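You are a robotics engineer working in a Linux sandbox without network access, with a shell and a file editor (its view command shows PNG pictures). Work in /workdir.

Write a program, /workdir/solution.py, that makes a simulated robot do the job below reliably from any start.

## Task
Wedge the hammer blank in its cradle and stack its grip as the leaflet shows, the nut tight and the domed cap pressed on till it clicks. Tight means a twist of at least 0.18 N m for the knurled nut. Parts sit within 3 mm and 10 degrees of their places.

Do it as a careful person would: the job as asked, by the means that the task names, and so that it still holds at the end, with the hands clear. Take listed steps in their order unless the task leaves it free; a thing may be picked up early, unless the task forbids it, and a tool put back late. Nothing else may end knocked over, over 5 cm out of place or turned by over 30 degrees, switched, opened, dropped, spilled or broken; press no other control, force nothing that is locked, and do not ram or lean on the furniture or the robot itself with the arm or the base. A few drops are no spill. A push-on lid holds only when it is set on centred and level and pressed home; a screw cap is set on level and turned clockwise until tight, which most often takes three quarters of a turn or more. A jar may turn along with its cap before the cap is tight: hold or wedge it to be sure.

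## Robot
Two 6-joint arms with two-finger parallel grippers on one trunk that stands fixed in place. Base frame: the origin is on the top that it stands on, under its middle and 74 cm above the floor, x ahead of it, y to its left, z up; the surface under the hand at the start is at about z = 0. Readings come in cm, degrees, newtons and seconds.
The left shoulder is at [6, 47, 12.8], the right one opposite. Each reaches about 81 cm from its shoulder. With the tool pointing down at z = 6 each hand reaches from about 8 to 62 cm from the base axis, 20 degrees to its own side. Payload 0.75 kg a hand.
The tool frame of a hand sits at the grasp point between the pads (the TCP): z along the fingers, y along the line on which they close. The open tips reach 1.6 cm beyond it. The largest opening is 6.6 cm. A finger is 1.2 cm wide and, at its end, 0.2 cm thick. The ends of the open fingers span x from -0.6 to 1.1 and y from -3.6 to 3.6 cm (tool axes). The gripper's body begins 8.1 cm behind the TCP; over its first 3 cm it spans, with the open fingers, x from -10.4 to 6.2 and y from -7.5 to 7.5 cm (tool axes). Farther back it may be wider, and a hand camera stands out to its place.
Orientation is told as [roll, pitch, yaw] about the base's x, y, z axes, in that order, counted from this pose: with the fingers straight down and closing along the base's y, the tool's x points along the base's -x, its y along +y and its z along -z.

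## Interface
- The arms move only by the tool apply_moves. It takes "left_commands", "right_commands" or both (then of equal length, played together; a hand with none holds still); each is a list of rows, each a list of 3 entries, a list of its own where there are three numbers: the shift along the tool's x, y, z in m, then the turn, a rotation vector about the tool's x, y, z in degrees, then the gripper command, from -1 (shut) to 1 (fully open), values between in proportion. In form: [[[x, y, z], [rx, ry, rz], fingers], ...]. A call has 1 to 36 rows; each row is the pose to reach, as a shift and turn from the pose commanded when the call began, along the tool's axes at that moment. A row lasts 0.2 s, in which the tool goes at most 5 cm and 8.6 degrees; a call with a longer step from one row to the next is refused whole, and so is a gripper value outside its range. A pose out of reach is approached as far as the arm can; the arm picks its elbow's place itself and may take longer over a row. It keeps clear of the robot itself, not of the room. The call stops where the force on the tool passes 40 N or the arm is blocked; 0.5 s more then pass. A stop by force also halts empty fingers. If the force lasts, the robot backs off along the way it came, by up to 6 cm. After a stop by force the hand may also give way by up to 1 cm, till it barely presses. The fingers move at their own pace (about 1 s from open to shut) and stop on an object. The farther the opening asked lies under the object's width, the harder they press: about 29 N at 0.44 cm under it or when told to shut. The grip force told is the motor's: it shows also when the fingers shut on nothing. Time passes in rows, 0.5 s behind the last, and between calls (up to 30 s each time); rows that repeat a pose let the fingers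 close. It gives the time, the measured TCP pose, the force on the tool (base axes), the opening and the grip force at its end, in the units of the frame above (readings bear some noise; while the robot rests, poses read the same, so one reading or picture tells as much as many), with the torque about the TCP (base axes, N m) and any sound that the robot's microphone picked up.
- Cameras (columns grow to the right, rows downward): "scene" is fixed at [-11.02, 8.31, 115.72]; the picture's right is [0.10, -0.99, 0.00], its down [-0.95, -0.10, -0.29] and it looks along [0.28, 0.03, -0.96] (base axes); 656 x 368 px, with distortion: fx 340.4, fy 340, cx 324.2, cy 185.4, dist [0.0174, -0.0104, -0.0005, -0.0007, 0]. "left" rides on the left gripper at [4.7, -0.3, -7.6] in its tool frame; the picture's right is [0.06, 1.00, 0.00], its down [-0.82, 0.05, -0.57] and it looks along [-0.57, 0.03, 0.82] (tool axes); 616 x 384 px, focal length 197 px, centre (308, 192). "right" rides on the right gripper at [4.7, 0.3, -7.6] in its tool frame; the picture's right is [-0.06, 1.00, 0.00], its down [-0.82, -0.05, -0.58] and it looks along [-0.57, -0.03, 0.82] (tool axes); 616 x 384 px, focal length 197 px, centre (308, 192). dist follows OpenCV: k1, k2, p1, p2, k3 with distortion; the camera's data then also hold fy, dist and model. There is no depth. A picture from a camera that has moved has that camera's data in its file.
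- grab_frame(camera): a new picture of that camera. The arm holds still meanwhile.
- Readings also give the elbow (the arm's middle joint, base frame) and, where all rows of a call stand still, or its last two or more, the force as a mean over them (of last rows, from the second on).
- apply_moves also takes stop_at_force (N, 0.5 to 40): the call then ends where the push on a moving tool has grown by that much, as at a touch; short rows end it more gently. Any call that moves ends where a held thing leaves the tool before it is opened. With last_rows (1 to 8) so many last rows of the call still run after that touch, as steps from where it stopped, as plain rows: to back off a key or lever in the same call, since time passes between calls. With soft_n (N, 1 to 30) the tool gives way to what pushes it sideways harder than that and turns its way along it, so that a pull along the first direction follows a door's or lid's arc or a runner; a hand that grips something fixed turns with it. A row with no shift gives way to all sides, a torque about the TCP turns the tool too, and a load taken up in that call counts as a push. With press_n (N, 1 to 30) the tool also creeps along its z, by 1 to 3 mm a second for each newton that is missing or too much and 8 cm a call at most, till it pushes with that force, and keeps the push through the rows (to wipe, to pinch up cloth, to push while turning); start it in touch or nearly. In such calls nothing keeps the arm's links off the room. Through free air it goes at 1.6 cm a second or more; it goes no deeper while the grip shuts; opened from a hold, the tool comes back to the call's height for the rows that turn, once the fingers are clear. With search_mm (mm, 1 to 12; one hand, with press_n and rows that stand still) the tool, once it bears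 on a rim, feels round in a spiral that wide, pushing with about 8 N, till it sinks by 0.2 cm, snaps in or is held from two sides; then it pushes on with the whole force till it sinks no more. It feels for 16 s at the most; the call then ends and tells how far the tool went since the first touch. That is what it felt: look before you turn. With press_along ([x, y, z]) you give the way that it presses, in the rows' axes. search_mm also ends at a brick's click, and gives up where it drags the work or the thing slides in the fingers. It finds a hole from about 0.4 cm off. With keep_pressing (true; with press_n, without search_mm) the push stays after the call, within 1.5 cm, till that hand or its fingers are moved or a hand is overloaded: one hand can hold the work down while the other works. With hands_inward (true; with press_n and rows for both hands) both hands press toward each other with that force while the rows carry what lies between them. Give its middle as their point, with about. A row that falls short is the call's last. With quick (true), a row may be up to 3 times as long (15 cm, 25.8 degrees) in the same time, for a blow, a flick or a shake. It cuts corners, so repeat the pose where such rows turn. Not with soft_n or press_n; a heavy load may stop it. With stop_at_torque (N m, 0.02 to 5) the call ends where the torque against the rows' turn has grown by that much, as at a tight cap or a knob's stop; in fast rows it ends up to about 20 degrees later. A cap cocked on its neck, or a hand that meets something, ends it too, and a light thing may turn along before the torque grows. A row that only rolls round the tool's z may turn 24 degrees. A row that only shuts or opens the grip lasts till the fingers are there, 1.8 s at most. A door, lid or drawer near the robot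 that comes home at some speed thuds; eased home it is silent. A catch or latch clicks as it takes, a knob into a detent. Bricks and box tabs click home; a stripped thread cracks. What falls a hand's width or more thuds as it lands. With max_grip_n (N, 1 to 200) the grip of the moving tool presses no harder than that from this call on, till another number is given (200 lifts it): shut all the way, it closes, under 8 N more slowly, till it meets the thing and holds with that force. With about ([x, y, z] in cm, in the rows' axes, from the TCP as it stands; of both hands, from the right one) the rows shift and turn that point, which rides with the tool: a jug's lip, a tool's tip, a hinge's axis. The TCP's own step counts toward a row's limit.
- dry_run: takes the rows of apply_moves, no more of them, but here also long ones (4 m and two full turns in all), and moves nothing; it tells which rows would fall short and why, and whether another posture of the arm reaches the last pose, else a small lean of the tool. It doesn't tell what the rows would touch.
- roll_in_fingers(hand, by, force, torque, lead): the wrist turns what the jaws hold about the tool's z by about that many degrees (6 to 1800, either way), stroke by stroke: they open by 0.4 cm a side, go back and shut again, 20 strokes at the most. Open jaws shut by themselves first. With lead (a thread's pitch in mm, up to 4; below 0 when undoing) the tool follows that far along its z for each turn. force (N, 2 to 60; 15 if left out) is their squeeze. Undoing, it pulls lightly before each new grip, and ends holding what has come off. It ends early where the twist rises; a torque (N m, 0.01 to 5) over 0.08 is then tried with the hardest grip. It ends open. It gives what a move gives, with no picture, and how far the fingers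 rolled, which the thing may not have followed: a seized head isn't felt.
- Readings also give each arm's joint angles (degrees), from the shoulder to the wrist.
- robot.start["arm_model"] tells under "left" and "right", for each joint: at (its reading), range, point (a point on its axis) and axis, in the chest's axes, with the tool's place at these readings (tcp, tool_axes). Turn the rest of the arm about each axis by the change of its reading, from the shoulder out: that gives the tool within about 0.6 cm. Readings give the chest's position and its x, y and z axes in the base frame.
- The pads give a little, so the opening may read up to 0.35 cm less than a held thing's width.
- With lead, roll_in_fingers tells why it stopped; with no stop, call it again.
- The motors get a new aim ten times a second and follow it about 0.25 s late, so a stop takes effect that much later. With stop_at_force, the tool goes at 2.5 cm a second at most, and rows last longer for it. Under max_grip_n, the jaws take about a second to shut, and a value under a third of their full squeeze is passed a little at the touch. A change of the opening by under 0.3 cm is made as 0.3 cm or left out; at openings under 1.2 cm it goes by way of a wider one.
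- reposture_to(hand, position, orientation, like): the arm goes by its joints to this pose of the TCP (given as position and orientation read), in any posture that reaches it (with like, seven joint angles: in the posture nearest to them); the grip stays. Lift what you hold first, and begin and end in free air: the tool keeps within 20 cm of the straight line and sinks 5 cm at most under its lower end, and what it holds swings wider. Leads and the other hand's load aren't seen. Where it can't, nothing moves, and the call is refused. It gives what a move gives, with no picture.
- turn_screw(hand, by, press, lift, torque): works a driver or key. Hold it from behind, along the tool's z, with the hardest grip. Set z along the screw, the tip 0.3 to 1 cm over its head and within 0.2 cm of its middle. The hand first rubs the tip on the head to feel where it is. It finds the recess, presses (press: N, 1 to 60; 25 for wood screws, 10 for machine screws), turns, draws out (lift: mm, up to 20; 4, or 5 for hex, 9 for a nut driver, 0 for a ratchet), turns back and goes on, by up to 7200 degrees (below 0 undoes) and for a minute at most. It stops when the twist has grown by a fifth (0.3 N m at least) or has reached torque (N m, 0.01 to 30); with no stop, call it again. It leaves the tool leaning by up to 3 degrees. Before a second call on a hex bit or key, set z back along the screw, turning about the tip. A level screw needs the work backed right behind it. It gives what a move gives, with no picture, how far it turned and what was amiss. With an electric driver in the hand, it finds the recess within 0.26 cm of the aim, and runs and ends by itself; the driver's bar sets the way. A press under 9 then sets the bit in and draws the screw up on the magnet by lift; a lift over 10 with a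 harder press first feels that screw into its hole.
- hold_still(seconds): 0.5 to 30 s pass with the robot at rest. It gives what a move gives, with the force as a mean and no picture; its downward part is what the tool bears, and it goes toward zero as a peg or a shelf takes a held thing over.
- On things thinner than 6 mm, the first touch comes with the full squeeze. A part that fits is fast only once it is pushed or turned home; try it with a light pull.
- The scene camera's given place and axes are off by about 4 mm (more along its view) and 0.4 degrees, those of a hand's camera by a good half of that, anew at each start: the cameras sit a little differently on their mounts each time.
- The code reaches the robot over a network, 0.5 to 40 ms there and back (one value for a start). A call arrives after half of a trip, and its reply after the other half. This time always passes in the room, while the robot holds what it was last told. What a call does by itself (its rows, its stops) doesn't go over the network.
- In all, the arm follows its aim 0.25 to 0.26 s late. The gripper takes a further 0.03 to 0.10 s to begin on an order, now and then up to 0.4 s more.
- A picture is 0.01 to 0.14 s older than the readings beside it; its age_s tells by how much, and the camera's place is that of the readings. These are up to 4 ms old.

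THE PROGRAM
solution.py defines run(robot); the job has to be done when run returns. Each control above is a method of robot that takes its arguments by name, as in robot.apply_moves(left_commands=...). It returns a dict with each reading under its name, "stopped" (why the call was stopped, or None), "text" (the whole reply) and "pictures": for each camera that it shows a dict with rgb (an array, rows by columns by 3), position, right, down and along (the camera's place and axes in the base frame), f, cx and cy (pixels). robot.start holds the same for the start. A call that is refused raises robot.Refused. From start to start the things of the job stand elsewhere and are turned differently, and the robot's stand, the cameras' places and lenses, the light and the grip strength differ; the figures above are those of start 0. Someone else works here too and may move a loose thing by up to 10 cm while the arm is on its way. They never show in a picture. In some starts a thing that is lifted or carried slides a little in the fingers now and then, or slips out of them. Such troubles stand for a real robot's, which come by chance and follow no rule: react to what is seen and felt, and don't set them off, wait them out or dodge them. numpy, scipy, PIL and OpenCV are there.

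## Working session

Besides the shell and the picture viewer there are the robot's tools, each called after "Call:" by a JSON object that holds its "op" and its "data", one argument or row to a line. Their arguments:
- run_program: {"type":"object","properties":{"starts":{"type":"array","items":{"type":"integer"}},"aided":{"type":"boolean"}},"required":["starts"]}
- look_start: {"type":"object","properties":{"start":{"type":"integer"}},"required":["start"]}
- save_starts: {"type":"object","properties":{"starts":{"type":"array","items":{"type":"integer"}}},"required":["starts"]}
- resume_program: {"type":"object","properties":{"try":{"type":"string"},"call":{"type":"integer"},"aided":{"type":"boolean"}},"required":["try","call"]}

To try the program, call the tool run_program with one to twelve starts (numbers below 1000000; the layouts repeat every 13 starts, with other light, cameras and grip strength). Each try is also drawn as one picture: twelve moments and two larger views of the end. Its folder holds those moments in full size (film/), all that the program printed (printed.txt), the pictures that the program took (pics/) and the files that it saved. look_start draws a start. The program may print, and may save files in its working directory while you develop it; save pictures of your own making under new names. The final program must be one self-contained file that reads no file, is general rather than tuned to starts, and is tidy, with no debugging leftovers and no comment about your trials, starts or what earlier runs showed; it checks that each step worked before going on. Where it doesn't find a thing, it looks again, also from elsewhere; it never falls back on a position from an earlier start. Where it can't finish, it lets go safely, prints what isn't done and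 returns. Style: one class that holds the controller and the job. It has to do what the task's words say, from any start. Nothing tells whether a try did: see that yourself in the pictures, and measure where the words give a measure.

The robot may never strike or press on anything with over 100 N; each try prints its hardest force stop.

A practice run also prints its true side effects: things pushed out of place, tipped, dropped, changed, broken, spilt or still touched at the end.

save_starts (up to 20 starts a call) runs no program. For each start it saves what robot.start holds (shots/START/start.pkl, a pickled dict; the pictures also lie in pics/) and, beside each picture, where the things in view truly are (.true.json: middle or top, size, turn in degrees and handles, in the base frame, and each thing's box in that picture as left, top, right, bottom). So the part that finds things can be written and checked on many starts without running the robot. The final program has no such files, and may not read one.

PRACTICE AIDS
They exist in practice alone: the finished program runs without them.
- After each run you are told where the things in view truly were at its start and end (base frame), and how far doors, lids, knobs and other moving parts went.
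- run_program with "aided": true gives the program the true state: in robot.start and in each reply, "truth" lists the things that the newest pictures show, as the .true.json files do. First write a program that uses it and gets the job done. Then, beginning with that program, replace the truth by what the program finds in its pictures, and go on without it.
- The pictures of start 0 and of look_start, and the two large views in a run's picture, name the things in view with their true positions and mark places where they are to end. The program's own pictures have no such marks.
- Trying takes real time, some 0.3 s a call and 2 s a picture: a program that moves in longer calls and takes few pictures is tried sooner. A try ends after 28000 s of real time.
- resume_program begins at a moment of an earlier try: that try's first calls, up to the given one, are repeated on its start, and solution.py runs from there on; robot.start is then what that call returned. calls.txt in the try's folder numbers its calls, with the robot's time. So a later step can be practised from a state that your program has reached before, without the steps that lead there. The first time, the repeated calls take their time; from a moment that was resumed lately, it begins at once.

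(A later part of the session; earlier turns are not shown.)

```bash
cd /workdir && sh dev/build.sh && wc -l dev/src/*.py dev/main.py && cat dev/mk.sh dev/full.py dev/build.sh && cat tmp/t34.py
```

```text
   353 dev/src/a_geometry.py
   122 dev/src/b_pictures.py
   275 dev/src/c_filter.py
   207 dev/src/d_finding.py
   239 dev/src/e_motion.py
    97 dev/src/f_plan.py
    93 dev/src/g_handle.py
   292 dev/src/h_job.py
  1678 dev/main.py
  3356 total
# usage: sh dev/mk.sh experiment.py [checkpoint.pkl]
cd /workdir; sh dev/build.sh
( cat dev/main.py; python -c "
import sys,zlib,base64
print('\nCHECKPOINT=%r'%(base64.b64encode(zlib.compress(open(sys.argv[1],'rb').read())).decode() if len(sys.argv)>1 else None))" $2; cat dev/devbase.py $1 dev/harness.py ) > solution.py
python -c "import solution" && echo built
class Dev(DevBase):
    def main(s):
        if CHECKPOINT:
            survey=s.survey; eh=s.empty_hand
            def once(): s.survey=survey
            s.survey=once
        s.run()
        s.note('END',s.todo); s.robot.grab_frame(camera='scene')
cd /workdir; cat dev/src/*.py > dev/main.py
import sys;sys.path.insert(0,'dev')
from surv import *
class J(HammerJob):
    def note(s,*w): s.log.append(w)
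for k in map(int,sys.argv[1:]):
    run=RUNS[k]; J.log=[]; j,V=calibrated(run,J); t=time.time(); B=[j.bench_map(v) for v in V]
    for kind in CARDS: j.find_card(kind,B)
    j.find_blank(B)
    t1=time.time(); j.find_small(SMALL_PARTS,B); TT=truths(run)
    print(run,'%.1f %.1f'%(t1-t,time.time()-t1),[(w[1][:2],float(round(w[2],2)),np.array(w[3])) for w in j.log if w[0]=='large'])
    off=np.median([min((t.pose[:2,3]-T[:2,3] for t in j.things),key=np.linalg.norm) for kind,T in TT],0)
    for kind,T in TT:
        c=[t for t in j.things if t.kind==kind]
        d=min([(np.linalg.norm(t.pose[:2,3]-T[:2,3]-off),0 if kind in ROUND else abs((heading(t.pose)-heading(T)+np.pi/2)%np.pi-np.pi/2)/DEG) for t in c],default=(99,0))
        if d[0]>.8 or d[1]>10: print('   BAD',kind,T[:2,3],np.array(d))
    good=[];junk=[]
    for w in j.log:
        if w[0]=='spot':
            m=[kind for kind,T in TT if np.linalg.norm(T[:2,3]-w[1][:2])<1.8 and kind in KINDS]
            if m:
                own=w[4][KINDS.index(m[0])]; o=np.delete(w[4],KINDS.index(m[0])); good.append('%s %.2f %.1f/%.1f%s'%(m[0][:3],w[2],own,own-o.max(),np.delete(KINDS,KINDS.index(m[0]))[o.argmax()][:2] if own-o.max()<1 else ''))
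            elif w[4].max()>3: junk.append('%.0f,%.0f %.2f %.1f%s'%(w[1][0],w[1][1],w[2],w[4].max(),KINDS[w[4].argmax()][:2]))
    print('   ',' | '.join(g for g in good if not g[-1].isdigit() or float(g.split()[1])<.1 or float(g.split()[2].split('/')[0])<6)); print('    junk',' | '.join(junk),flush=True)
```

```bash
cd /workdir && cat dev/src/a_geometry.py dev/src/b_pictures.py
```

```text
"""Wedge the hammer blank in its cradle, stack its grip, tighten the nut and press the cap on.

Lengths are in cm and angles in radians unless said otherwise; poses are 4 x 4 matrices.
Every picture refines one Kalman filter that holds the errors of both arms and the poses of the things.
"""
from functools import cache
from itertools import chain, product
from types import SimpleNamespace

import cv2
import numpy as np
from scipy.optimize import linear_sum_assignment
from scipy.sparse.csgraph import dijkstra
from scipy.spatial.transform import Rotation

DEG = np.pi / 180
HANDS = ("left", "right")
SIDE = {"left": 1, "right": -1}


# ---------------------------------------------------------------- poses

def pose(place=(0, 0, 0), turn=None, yaw=0.0):
    T = np.eye(4)
    T[:3, :3] = about_z(yaw) if turn is None else turn
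    T[:3, 3] = place
    return T


def about_z(angle):
    c, s, o = np.cos(angle), np.sin(angle), np.zeros(np.shape(angle))
    return np.stack([c, -s, o, s, c, o, o, o, o + 1], -1).reshape(o.shape + (3, 3))


def about_y(angle):
    c, s, o = np.cos(angle), np.sin(angle), np.zeros(np.shape(angle))
    return np.stack([c, o, s, o, o + 1, o, -s, o, c], -1).reshape(o.shape + (3, 3))


def inverse(T):
    return pose(-T[:3, :3].T @ T[:3, 3], T[:3, :3].T)


def apply(T, points):
    """Points carried by a pose, or by each of a stack of poses."""
    return np.asarray(points) @ np.swapaxes(T[..., :3, :3], -1, -2) + (T[:3, 3] if T.ndim == 2 else T[:, None, :3, 3])


def nudge(x):
    """The pose of a shift and a rotation vector."""
    return pose(x[:3], cv2.Rodrigues(np.array(x[3:], float))[0])


def offset(A, B):
    """The shift and rotation vector that lead from pose A to pose B, in the axes of A."""
    T = inverse(A) @ B
    return np.r_[T[:3, 3], Rotation.from_matrix(T[:3, :3]).as_rotvec()]


def carried_over(T):
    """The matrix that turns a small nudge of a frame into that of a pose which rides with it."""
    back = T[:3, :3].T
    return np.block([[back, back @ np.cross(T[:3, 3], np.eye(3))], [np.zeros((3, 3)), back]])


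def shifted(T, shift):
    return pose(T[:3, 3] + shift, T[:3, :3])


def raised(T, height):
    return shifted(T, (0, 0, height))


def between(A, B, share):
    step = offset(A, B)
    return A @ nudge(step * share)


def heading(T):
    return np.arctan2(T[1, 0], T[0, 0])


def aim(place, yaw, tilt=0.0):
    """A tool pose: fingers down and tilted toward yaw, the camera behind them (degrees)."""
    return pose(place, about_z(yaw * DEG) @ about_y(np.pi - tilt * DEG))


# ---------------------------------------------------------------- arms

SHOULDER = {hand: np.array([6, 47 * SIDE[hand], 12.8]) for hand in HANDS}
UPPER_ARM, ELBOW_CRANK, FOREARM, WRIST_TO_TCP = 30.0, 5.95, 30.0, 20.0
LOWEST, HIGHEST = np.array([[-150, -70, 24, -160, 12, -168], [150, 66, 159, 160, 120, 168]]) * DEG
SAG = np.array([0, -0.63, -0.55, 0, 0, 0]) * DEG                    # how far a joint's aim leads it at rest,
PLAY = np.array([0.32, 0.37, 0.55, 0.19, 0.18, 0.41]) * DEG         # and how much farther before it moves


def joint_slack(joints):
    """How far each joint is from the nearer end of its range."""
    return np.minimum(joints - LOWEST, HIGHEST - joints)


def forward(hand, joints):
    """Tool pose and the corners of the arm (crank, elbow, wrist) for one posture or a stack of them."""
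    q = np.moveaxis(np.asarray(joints), -1, 0)
    R = about_z(q[0]) @ about_y(q[1])
    crank = SHOULDER[hand] + UPPER_ARM * R[..., 2]
    elbow = crank + ELBOW_CRANK * R[..., 0]
    R = R @ about_y(q[2])
    wrist = elbow + FOREARM * R[..., 2]
    R = R @ about_z(q[3]) @ about_y(q[4]) @ about_z(q[5])
    T = np.zeros(R.shape[:-2] + (4, 4))
    T[..., :3, :3], T[..., :3, 3], T[..., 3, 3] = R, wrist + WRIST_TO_TCP * R[..., 2], 1
    return T, (crank, elbow, wrist)


def backward(hand, T):
    """The elbow-up posture that reaches a tool pose; a pose out of reach gives a straight elbow."""
    x, y, z = T[:3, 3] - WRIST_TO_TCP * T[:3, 2] - SHOULDER[hand]
    upper, crank = np.hypot(UPPER_ARM, ELBOW_CRANK), np.arctan2(ELBOW_CRANK, UPPER_ARM)
    bend = np.arccos(np.clip((x * x + y * y + z * z - upper ** 2 - FOREARM ** 2) / (2 * upper * FOREARM), -1, 1))
    waist = np.arctan2(y, x)
    shoulder = np.arctan2(np.hypot(x, y), z) - np.arctan2(FOREARM * np.sin(bend), upper + FOREARM * np.cos(bend)) - crank
    M = (about_z(waist) @ about_y(shoulder + bend + crank)).T @ T[:3, :3]
    return np.array([waist, shoulder, bend + crank, np.arctan2(M[1, 2], M[0, 2]),
                     np.arccos(np.clip(M[2, 2], -1, 1)), np.arctan2(M[2, 1], -M[2, 0])])


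# ---------------------------------------------------------------- shapes

def box(x0, x1, y0, y1, z):
    return np.array([[x1, y0, z], [x1, y1, z], [x0, y1, z], [x0, y0, z]], float)


def rectangle(length, width, z):
    return box(-length / 2, length / 2, -width / 2, width / 2, z)


def bevelled(length, width, bevel, z):
    a, b = length / 2, width / 2
    half = np.array([[a, bevel - b], [a, b - bevel], [a - bevel, b], [bevel - a, b]])
    return np.c_[np.r_[half, -half], np.full(8, z)]


def oval(length, width, z, corners=32):
    t = np.arange(corners) * 2 * np.pi / corners
    return np.c_[length / 2 * np.cos(t), width / 2 * np.sin(t), np.full(corners, z)]


def solid(low, high, smooth=False, hide=""):
    """The convex body between two outlines.

    An edge is its two ends, the normals of its two faces, and whether it shows only as a silhouette;
    hide names the edges that never show: those of the low or the high outline, or the side ones.
    """
    low2, high2 = np.roll(low, -1, 0), np.roll(high, -1, 0)
    end = np.cross(low[1] - low[0], low[2] - low[1])
    normals = np.r_[np.cross(low2 + high2 - low - high, high + high2 - low - low2), [end, end]]
    on_face, corners = np.r_[low, low[:1], high[:1]], np.r_[low, high]
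    normals *= (np.sign(((on_face - corners.mean(0)) * normals).sum(1)) / np.linalg.norm(normals, axis=1))[:, None]
    sides, zero = normals[:-2], np.zeros((len(low), 1))
    edges = {"low": np.c_[low, low2, sides, zero + normals[-2], zero],
             "high": np.c_[high, high2, sides, zero + normals[-1], zero],
             "side": np.c_[low, high, sides, np.roll(sides, 1, 0), zero + smooth]}
    return SimpleNamespace(normals=normals, depths=(normals * on_face).sum(1), corners=corners,
                           frame=np.concatenate(list(edges.values())),
                           edges=[rows for name, rows in edges.items() if name not in hide])


def along_edges(edges, counts):
    """Evenly spread points on edges, and the direction of the edge at each."""
    index = np.repeat(np.arange(len(edges)), counts)
    share = (np.arange(len(index)) - np.repeat(np.cumsum(counts) - counts, counts) + 0.5) / counts[index]
    step = edges[index, 3:6] - edges[index, :3]
    return edges[index, :3] + step * share[:, None], step


def shape(*solids, lines=(), spacing=0.6):
    """A thing made of convex bodies, with lines on its level faces and a cloud of points for clearance checks."""
    edges = [rows for part in solids for rows in part.edges]
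    edges += [np.c_[line[:-1], line[1:], np.tile([0, 0, 1, 0, 0, 1, 0], (len(line) - 1, 1))] for line in lines]
    frame = np.concatenate([part.frame for part in solids])
    counts = np.floor(np.linalg.norm(frame[:, 3:6] - frame[:, :3], axis=1) / spacing).astype(int)
    corners = np.concatenate([part.corners for part in solids])
    cloud = np.r_[corners, along_edges(frame, counts)[0]]
    cloud = cloud[np.sort(np.unique(np.round(cloud / spacing * 1.3), axis=0, return_index=True)[1])]
    middle = (corners.min(0) + corners.max(0)) / 2
    return SimpleNamespace(solids=solids, edges=np.concatenate(edges), corners=corners, cloud=cloud, middle=middle,
                           size=np.ptp(corners, axis=0), radius=np.linalg.norm(corners - middle, axis=1).max())


def loop(outline):
    return np.r_[outline, outline[:1]]


def disc(kind, z=0.0, hide=""):
    length, width, height = RINGS[kind]
    return solid(oval(length, width, z), oval(length, width, z + height), True, hide)


def ring(kind):
    height = RINGS[kind][2]
    return shape(disc(kind), lines=[loop(oval(0.72, 0.72, height, 16) if kind == "nut" else rectangle(1.2, 0.7, height))])


def stack_height(stack):
    """The height on the blank of the top of a stack of rings."""
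    return SHOULDER_Z + sum(RINGS[kind][2] for kind in stack)


def head_section(x, side):
    return bevelled(side, side, 0.4, x)[:, ::-1] + (0, 0, 1.3)


def card(width):
    """A standing card, with its origin in the middle of its front foot and x toward its back."""
    return shape(solid(box(0, 19.3, -width / 2, width / 2, 0), box(9.5, 9.8, -width / 2, width / 2, 26.5)), spacing=1.2)


def cradle():
    """The bolted block, with its origin under the pocket and y toward the wedge's notch."""
    top = RIM_Z
    pocket = [(4.33, -1.38), (4.33, 1.38), (1.88, 1.38), (1.88, 2.95), (-1.88, 2.95), (-1.88, 1.38), (-4.33, 1.38), (-4.33, -1.38)]
    tab = np.array([[6.18, -1.22, 0.1], [8.43, -1.22, 0.1], [8.43, 1.22, 0.1], [6.18, 1.22, 0.1]])
    strap = solid(rectangle(16.86, 2.44, 0), rectangle(16.86, 2.44, 0.1), hide="low high side")
    return shape(solid(box(-6.18, 6.18, -2.97, 4.58, 0), box(-6.18, 6.18, -2.97, 4.58, top)), strap,
                 lines=[loop(np.c_[pocket, np.full(8, top)]), tab, tab * [-1, 1, 1]])


def blank(stack=()):
    """The blank as it stands on its head, with some rings on its tang."""
    rings = [disc(kind, stack_height(stack[:k]), "low" * (k > 0) + "high" * (kind in stack[k + 1:k + 2])) for k, kind in enumerate(stack)]
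    return shape(solid(head_section(-4, 2.6), head_section(4, 2.6), hide="low high"), *rings,
                 *(solid(head_section(4 * end, 2.6), head_section(4.25 * end, 2.2), hide="low") for end in (-1, 1)),
                 solid(rectangle(2.15, 1.38, 2.6), rectangle(1.68, 1.25, 4.05), hide="high"),
                 solid(rectangle(1.68, 1.25, 4.05), rectangle(2.0, 1.25, SHOULDER_Z), hide="low"),
                 solid(bevelled(1.1, 0.6, 0.1, SHOULDER_Z), bevelled(1.1, 0.6, 0.1, TANG_Z), True, hide="high"),
                 solid(bevelled(1.1, 0.6, 0.1, TANG_Z), bevelled(0.6, 0.6, 0.15, TANG_Z + 0.5), True, hide="low high"),
                 solid(oval(0.6, 0.6, TANG_Z + 0.5, 12), oval(0.6, 0.6, STUD_Z - 0.2, 12), True, hide="low high"),
                 solid(oval(0.6, 0.6, STUD_Z - 0.2, 12), oval(0.4, 0.4, STUD_Z, 12), True, hide="low"))


FLOOR_Z, RIM_Z, NOTCH_Y = 0.8, 2.77, 2.12            # in the cradle: the pocket's floor and rim, the middle of the wedge
SHOULDER_Z, TANG_Z, STUD_Z = 5.5, 15.8, 18.85        # on the blank: the grip's seat, the flat tang's end, the stud's tip
RINGS = {"guard": (4.0, 3.0, 0.8), "horn": (3.2, 2.6, 1.0), "fiber": (3.2, 2.6, 0.8), "leather": (3.45, 2.73, 1.1),
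         "bone": (3.6, 2.95, 1.2), "pommel": (4.0, 3.2, 1.0), "nut": (2.64, 2.64, 1.2)}
SHAPES = {
    "cradle": cradle(),
    "blank": blank(),
    "leaflet": card(42),
    "chart": card(20),
    "wedge": shape(solid(rectangle(3.6, 1.4, 0.3), rectangle(3.6, 1.6, 4.6), hide="low"),
                   solid(rectangle(3.36, 1.14, 0), rectangle(3.6, 1.4, 0.3), hide="high side")),
    **{kind: ring(kind) for kind in RINGS},
    "cap": shape(solid(oval(1.6, 1.6, 0, 20), oval(1.6, 1.6, 1.0, 20), True, hide="high"),
                 solid(oval(1.6, 1.6, 1.0, 20), oval(0.68, 0.68, 1.6, 20), True, hide="low")),
}
GRIP = ("guard", "horn", "fiber", "leather", "leather", "bone", "leather", "leather", "fiber", "horn", "pommel")
SMALL_PARTS = ("wedge", *GRIP, "nut", "cap")
KINDS = tuple(dict.fromkeys(SMALL_PARTS))
ROUND = ("nut", "cap")
CARDS = ("leaflet", "chart")

# The robot's own fixed parts: the camera post between the arms and the foot of each arm.
STAND = [solid(oval(10.6, 10.6, 0, 12), oval(10.6, 10.6, 6.3, 12)), solid(oval(6.8, 6.8, 6.3, 12), oval(6.8, 6.8, 10.8, 12)),
         solid(oval(4.8, 4.8, 10, 8) - (0.5, 0, 0), oval(4.8, 4.8, 30, 8) - (6.9, 0, 0)),
         *(solid(oval(20.4, 20.4, 0, 12) + (*place[:2], 0), oval(20.4, 20.4, 2.5, 12) + (*place[:2], 0)) for place in SHOULDER.values())]

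OPEN = 6.6


def fingers(opening):
    """The two fingers in the tool frame."""
    def section(side, x0, x1, y0, y1, z):
        return box(x0, x1, *sorted(side * (opening / 2 + np.array([y0, y1]))), z)
    parts = []
    for side in (-1, 1):
        parts += [solid(section(side, -0.6, 0.6, 0, 0.25, 1.6), section(side, -2.2, 2.3, 0.2, 2.4, -5.6)),
                  solid(section(side, 1.0, 2.5, 0.35, 2.2, -4.2), section(side, -2.2, 3.1, 0.35, 2.5, -5.1)),
                  solid(section(side, -2.2, 3.1, 0.35, 2.5, -5.1), section(side, -2.2, 3.1, 0.35, 2.5, -8.1))]
    return parts


def block(x0, x1, half, z0, z1):
    return solid(box(x0, x1, -half, half, z0), box(x0, x1, -half, half, z1))


# The gripper behind its fingers: the rail, the housing, the camera and the motor.
BODY = shape(block(-2.5, 3.1, 7.5, -8.1, -11), block(-10.4, 0, 2.3, -8.5, -12.5), block(0, 6.2, 1.5, -7.4, -10.5),
             block(-3.5, 3.5, 3.5, -10.5, -17), spacing=1.3)
FINGER = shape(*fingers(0)[3:], spacing=0.7)


def depth_in(parts, points):
    """How far points lie outside the nearest of some convex bodies; below zero inside."""
    return np.min([(points @ part.normals.T - part.depths).max(-1) for part in parts], axis=0)


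def hidden(parts, eye, points, grow=-0.03):
    """Whether convex bodies stand between an eye and each of the points."""
    out = np.zeros(len(points), bool)
    for part in parts:
        near = points @ part.normals.T - part.depths - grow
        far = eye @ part.normals.T - part.depths - grow
        cross = near / np.where(near == far, 1e-9, near - far)
        enters = np.where((near > 0) & (far <= 0), cross, 0).max(1)
        leaves = np.where((near <= 0) & (far > 0), cross, 1).min(1)
        out |= (enters < leaves) & ~((near > 0) & (far > 0)).any(1)
    return out


# ---------------------------------------------------------------- grasps

DROP_Z = STUD_Z - 7.8                   # as low as the gripper's body lets it bring a ring; it slides the rest
THREAD, PITCH = 0.6, 0.1                # how far the nut runs on its thread, and how far in a turn
STROKE = 155                            # how far the wrist rolls to either side, in degrees
PEEK = np.array([1.8, 0, 0])            # how far beyond the stud a thing waits, so that the camera sees both


def release(kind):
    """How much wider than a thing the fingers open to let it go; there is little room beside the wedge."""
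    return 0.4 if kind == "wedge" else 0.7


def same_poses(kind, T):
    """The poses that cannot be told from this one."""
    return [T @ pose(yaw=yaw * DEG) for yaw in range(0, 360, 15 if kind in ROUND else 180)]


def grasps(kind, T, loose=False):
    """Ways to hold a thing, as tool poses in its frame; loose ones will do only to set it down elsewhere."""
    size, ways = SHAPES[kind].size, []

    def add(x, z, yaw, tilt, width, strain, rise):
        ways.append(SimpleNamespace(pose=aim((x, 0, z), yaw, tilt) @ pose((0, 0, -1.1)), width=width,
                                    opening=width + 1.6, release=width + release(kind), strain=strain, rise=rise))

    if kind == "blank":
        for tilt in (-15, 0, 15, 30):
            add(0, 13.8, 0, tilt, 0.58, abs(tilt) / 40, 6.5)
    elif kind == "wedge":
        for tilt in (-55, -50, -45, -40, -30, -15, 0, 15, 30, 40, 45, 50, 55, 60):
            add(0, 3.7, 90, tilt, 3.6, abs(tilt) / 150, 4)
            for x in (0, 1.2, 1.5):
                add(-x * np.sign(tilt), 3.7, 0, tilt, 1.56, 0.6 + abs(tilt) / 150 + x / 10, 4)
    else:
        tilts = (-45, -35, -25, -12, 0, 12, 25, 35, 45, 55) if loose else {"nut": (0,), "cap": (0, 10, 20)}.get(kind, (-20, -10, 0, 10, 20, 30))
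        for tilt, yaw in product(tilts, range(-75, 91, 15) if loose and kind not in ROUND else (0,)):
            z = 0.15 + 0.5 * np.cos(tilt * DEG) + 0.6 * abs(np.sin(tilt * DEG))
            width = np.hypot(size[0] * np.sin(yaw * DEG), size[1] * np.cos(yaw * DEG))
            add(0, z, yaw, tilt, width, abs(tilt - (0 if kind in ROUND else 12)) / 50 + min(abs(yaw), 120 - abs(yaw)) / 100, 3.5)
    return ways


# ---------------------------------------------------------------- pictures

CELL, MAP_CORNER, MAP_SHAPE = 0.15, np.array([-12.0, -60.0]), (400, 800)     # the bench seen from above: rows x, columns y
MAP_X, MAP_Y = np.indices(MAP_SHAPE, np.float32) * CELL + MAP_CORNER.astype(np.float32)[:, None, None]
ON_BENCH = (MAP_X > -6.5) & (MAP_X < 47) & (abs(MAP_Y) < np.where(MAP_X > 14, 55, np.where(MAP_X > -2, 44, 40)))

# The tones of each part against those of the bare bench, and the tones that glare gives to any part.
TONES = {"wedge": (0.73, 0.38, 0.25), "guard": (1.0, 0.9, 0.2), "horn": (0.25, 0, -0.55), "fiber": (1.38, 0.04, -0.25),
         "leather": (0.96, 0.43, -0.07), "bone": (0.38, 0.1, 0.8), "pommel": (0.3, 0, 0.55), "nut": (1.0, 0.9, 0.2), "cap": (0.23, 0, 0)}
GLARE = np.array([0.12, -0.05, 0.25])
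LEAST_MERIT = 4.0                       # of edges and tones together, for a spot to count as a part


def project(lens, points):
    return points[..., :2] / np.maximum(points[..., 2:], 0.3) * lens[0] + lens[1:]


def pixels(image, where):
    """The image's values at an array of (column, row) places."""
    where = where.astype(np.float32)
    return cv2.remap(image, where[..., 0], where[..., 1], cv2.INTER_LINEAR, borderMode=cv2.BORDER_REPLICATE)


def outline_points(model, seen, lens, step=3.0):
    """Points on the edges of a model that a camera sees, every few pixels, and the edges' directions."""
    eye, edges = inverse(seen)[:3, 3], model.edges
    first, second = (((eye - edges[:, :3]) * edges[:, k:k + 3]).sum(1) for k in (6, 9))
    shows = np.where(edges[:, 12] > 0, first * second < 0, (first > 0) | (second > 0))
    length = np.linalg.norm(project(lens, apply(seen, edges[:, :3])) - project(lens, apply(seen, edges[:, 3:6])), axis=1)
    points, directions = along_edges(edges, np.where(shows, np.clip(np.round(length / step), 1, 60), 0).astype(int))
    free = ~hidden(model.solids, eye, points) & (apply(seen, points)[:, 2] > 2)
    return points[free], directions[free]


def edge_lines(seen, lens, points, directions):
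    """Where edge points lie in the picture, their normals, and how a nudge of the model moves them along these."""
    inside = apply(seen, points)
    where = project(lens, inside)
    tangent = project(lens, inside + 1e-3 * directions @ seen[:3, :3].T) - where
    normal = tangent[:, ::-1] * [1, -1] / (np.linalg.norm(tangent, axis=1, keepdims=True) + 1e-12)
    slope = np.c_[normal, -(normal * inside[:, :2]).sum(1) / inside[:, 2]] * lens[0] / inside[:, 2:] @ seen[:3, :3]
    return where, normal, np.c_[slope, np.cross(points, slope)]


def edge_profiles(view, where, normal, reach):
    """Edge strength along each normal at half-pixel steps; 1 stands for a plain edge."""
    steps = np.arange(-reach - 1, reach + 1.01, 0.5)
    line = where[:, None] + normal[:, None] * steps[:, None]
    tangent = (normal[:, ::-1] * [1, -1])[:, None]
    colour = sum(pixels(view.image, line + k * tangent) for k in (-1.2, 0, 1.2)) / 3
    light = np.linalg.norm(colour[:, 1:-1], axis=2).mean(1, keepdims=True)
    plain = 0.5 + 1.5 * view.grain + 0.02 * np.maximum(light - 1.4 * view.black, 0)
    return steps[1:-1], np.linalg.norm(colour[:, 2:] - colour[:, :-2], axis=2) / plain


def nearest_edges(view, where, normal, reach):
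    """The distance to the likeliest edge along each normal, and its strength."""
    steps, strength = edge_profiles(view, where, normal, reach)
    peak = (strength[:, 1:-1] >= strength[:, :-2]) & (strength[:, 1:-1] > strength[:, 2:])
    merit = np.sqrt(strength[:, 1:-1]) * peak * np.exp(-0.5 * (steps[1:-1] / (0.8 * reach)) ** 2)
    k, i = merit.argmax(1) + 1, np.arange(len(where))
    a, b, c = strength[i, k - 1], strength[i, k], strength[i, k + 1]
    found = merit.max(1) > 0
    return found * (steps[k] + 0.25 * (a - c) / np.minimum(a - 2 * b + c, -1e-6)), found * b


def grain(image):
    """The usual step in colour from one pixel to the next."""
    return np.median(np.linalg.norm(np.diff(cv2.blur(image, (1, 3)), axis=1), axis=2))


def tones(view, where):
    """Red against cyan, green against blue and lightness, on log scales: shadows change only the last."""
    r, g, b = np.moveaxis(np.log(np.maximum(pixels(view.image, where) - 0.8 * view.black + 5, 4)), 2, 0)
    return np.dstack([r - (g + b) / 2, g - b, (r + g + b) / 3])


def tone_merit(kind, tone):
    """How well a tone suits a kind of part, under any amount of glare: 0 at best."""
    glare = np.linspace(0, 1, 11)
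    miss = (tone - TONES[kind] - np.outer(glare, GLARE - TONES[kind])) / (0.12, 0.08, 0.22)
    return -1.3 * np.log1p(((miss ** 2).sum(1) + glare * (1 if kind in ("guard", "nut", "bone", "pommel") else 8 * glare)).min())


def spottiness(marks, size):
    """How much a map bulges in its flattest direction, at some size; edges and lines give nothing."""
    scale = size / CELL
    smooth = cv2.GaussianBlur(marks.astype(np.float32), (0, 0), scale)
    xx, yy, xy = (cv2.Sobel(smooth, -1, a, b) / 4 * scale ** 2 for a, b in ((2, 0), (0, 2), (1, 1)))
    return -(xx + yy) / 2 - np.hypot((xx - yy) / 2, xy) - 0.5 * scale * np.hypot(*np.gradient(smooth))


def level(T):
    """The nearest pose that stands upright on the bench."""
    return pose((*T[:2, 3], 0), yaw=heading(T))


def best_of(guesses):
    """Of some guesses that begin with their merit, the one with the highest."""
    return max(guesses, key=lambda guess: guess[0])


def best_rectangle(inside, outside, length, width, allowed, yaws, back=np.inf):
    """How well and at which pose a rectangle best covers one map, with a rim on another that runs so far back."""
    shrink, rim = 2, 1.2
    inside, outside, allowed = (cv2.resize(m.astype(np.float32), None, fx=1 / shrink, fy=1 / shrink,
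                                           interpolation=cv2.INTER_AREA) for m in (inside, outside, allowed))
    half = int(np.hypot(length / 2 + rim, width / 2 + rim) / CELL / shrink) + 1
    x, y = np.mgrid[-half:half + 1, -half:half + 1] * CELL * shrink
    best = (-np.inf, None)
    for yaw in yaws:
        along = x * np.cos(yaw) + y * np.sin(yaw)
        out = np.maximum(abs(along) - length / 2, abs(y * np.cos(yaw) - x * np.sin(yaw)) - width / 2)
        merit = sum(cv2.filter2D(image, -1, (kernel / kernel.sum()).astype(np.float32), borderType=cv2.BORDER_CONSTANT)
                    for image, kernel in ((inside, out < 0), (outside, (out > 0.2) & (out < rim) & (along < back)))) / 2
        merit[allowed < 0.5] = -1
        cell = np.unravel_index(merit.argmax(), merit.shape)
        if merit[cell] > best[0]:
            best = (float(merit[cell]), pose((*(MAP_CORNER + (np.array(cell) * shrink + (shrink - 1) / 2) * CELL), 0), yaw=yaw))
    return best
```

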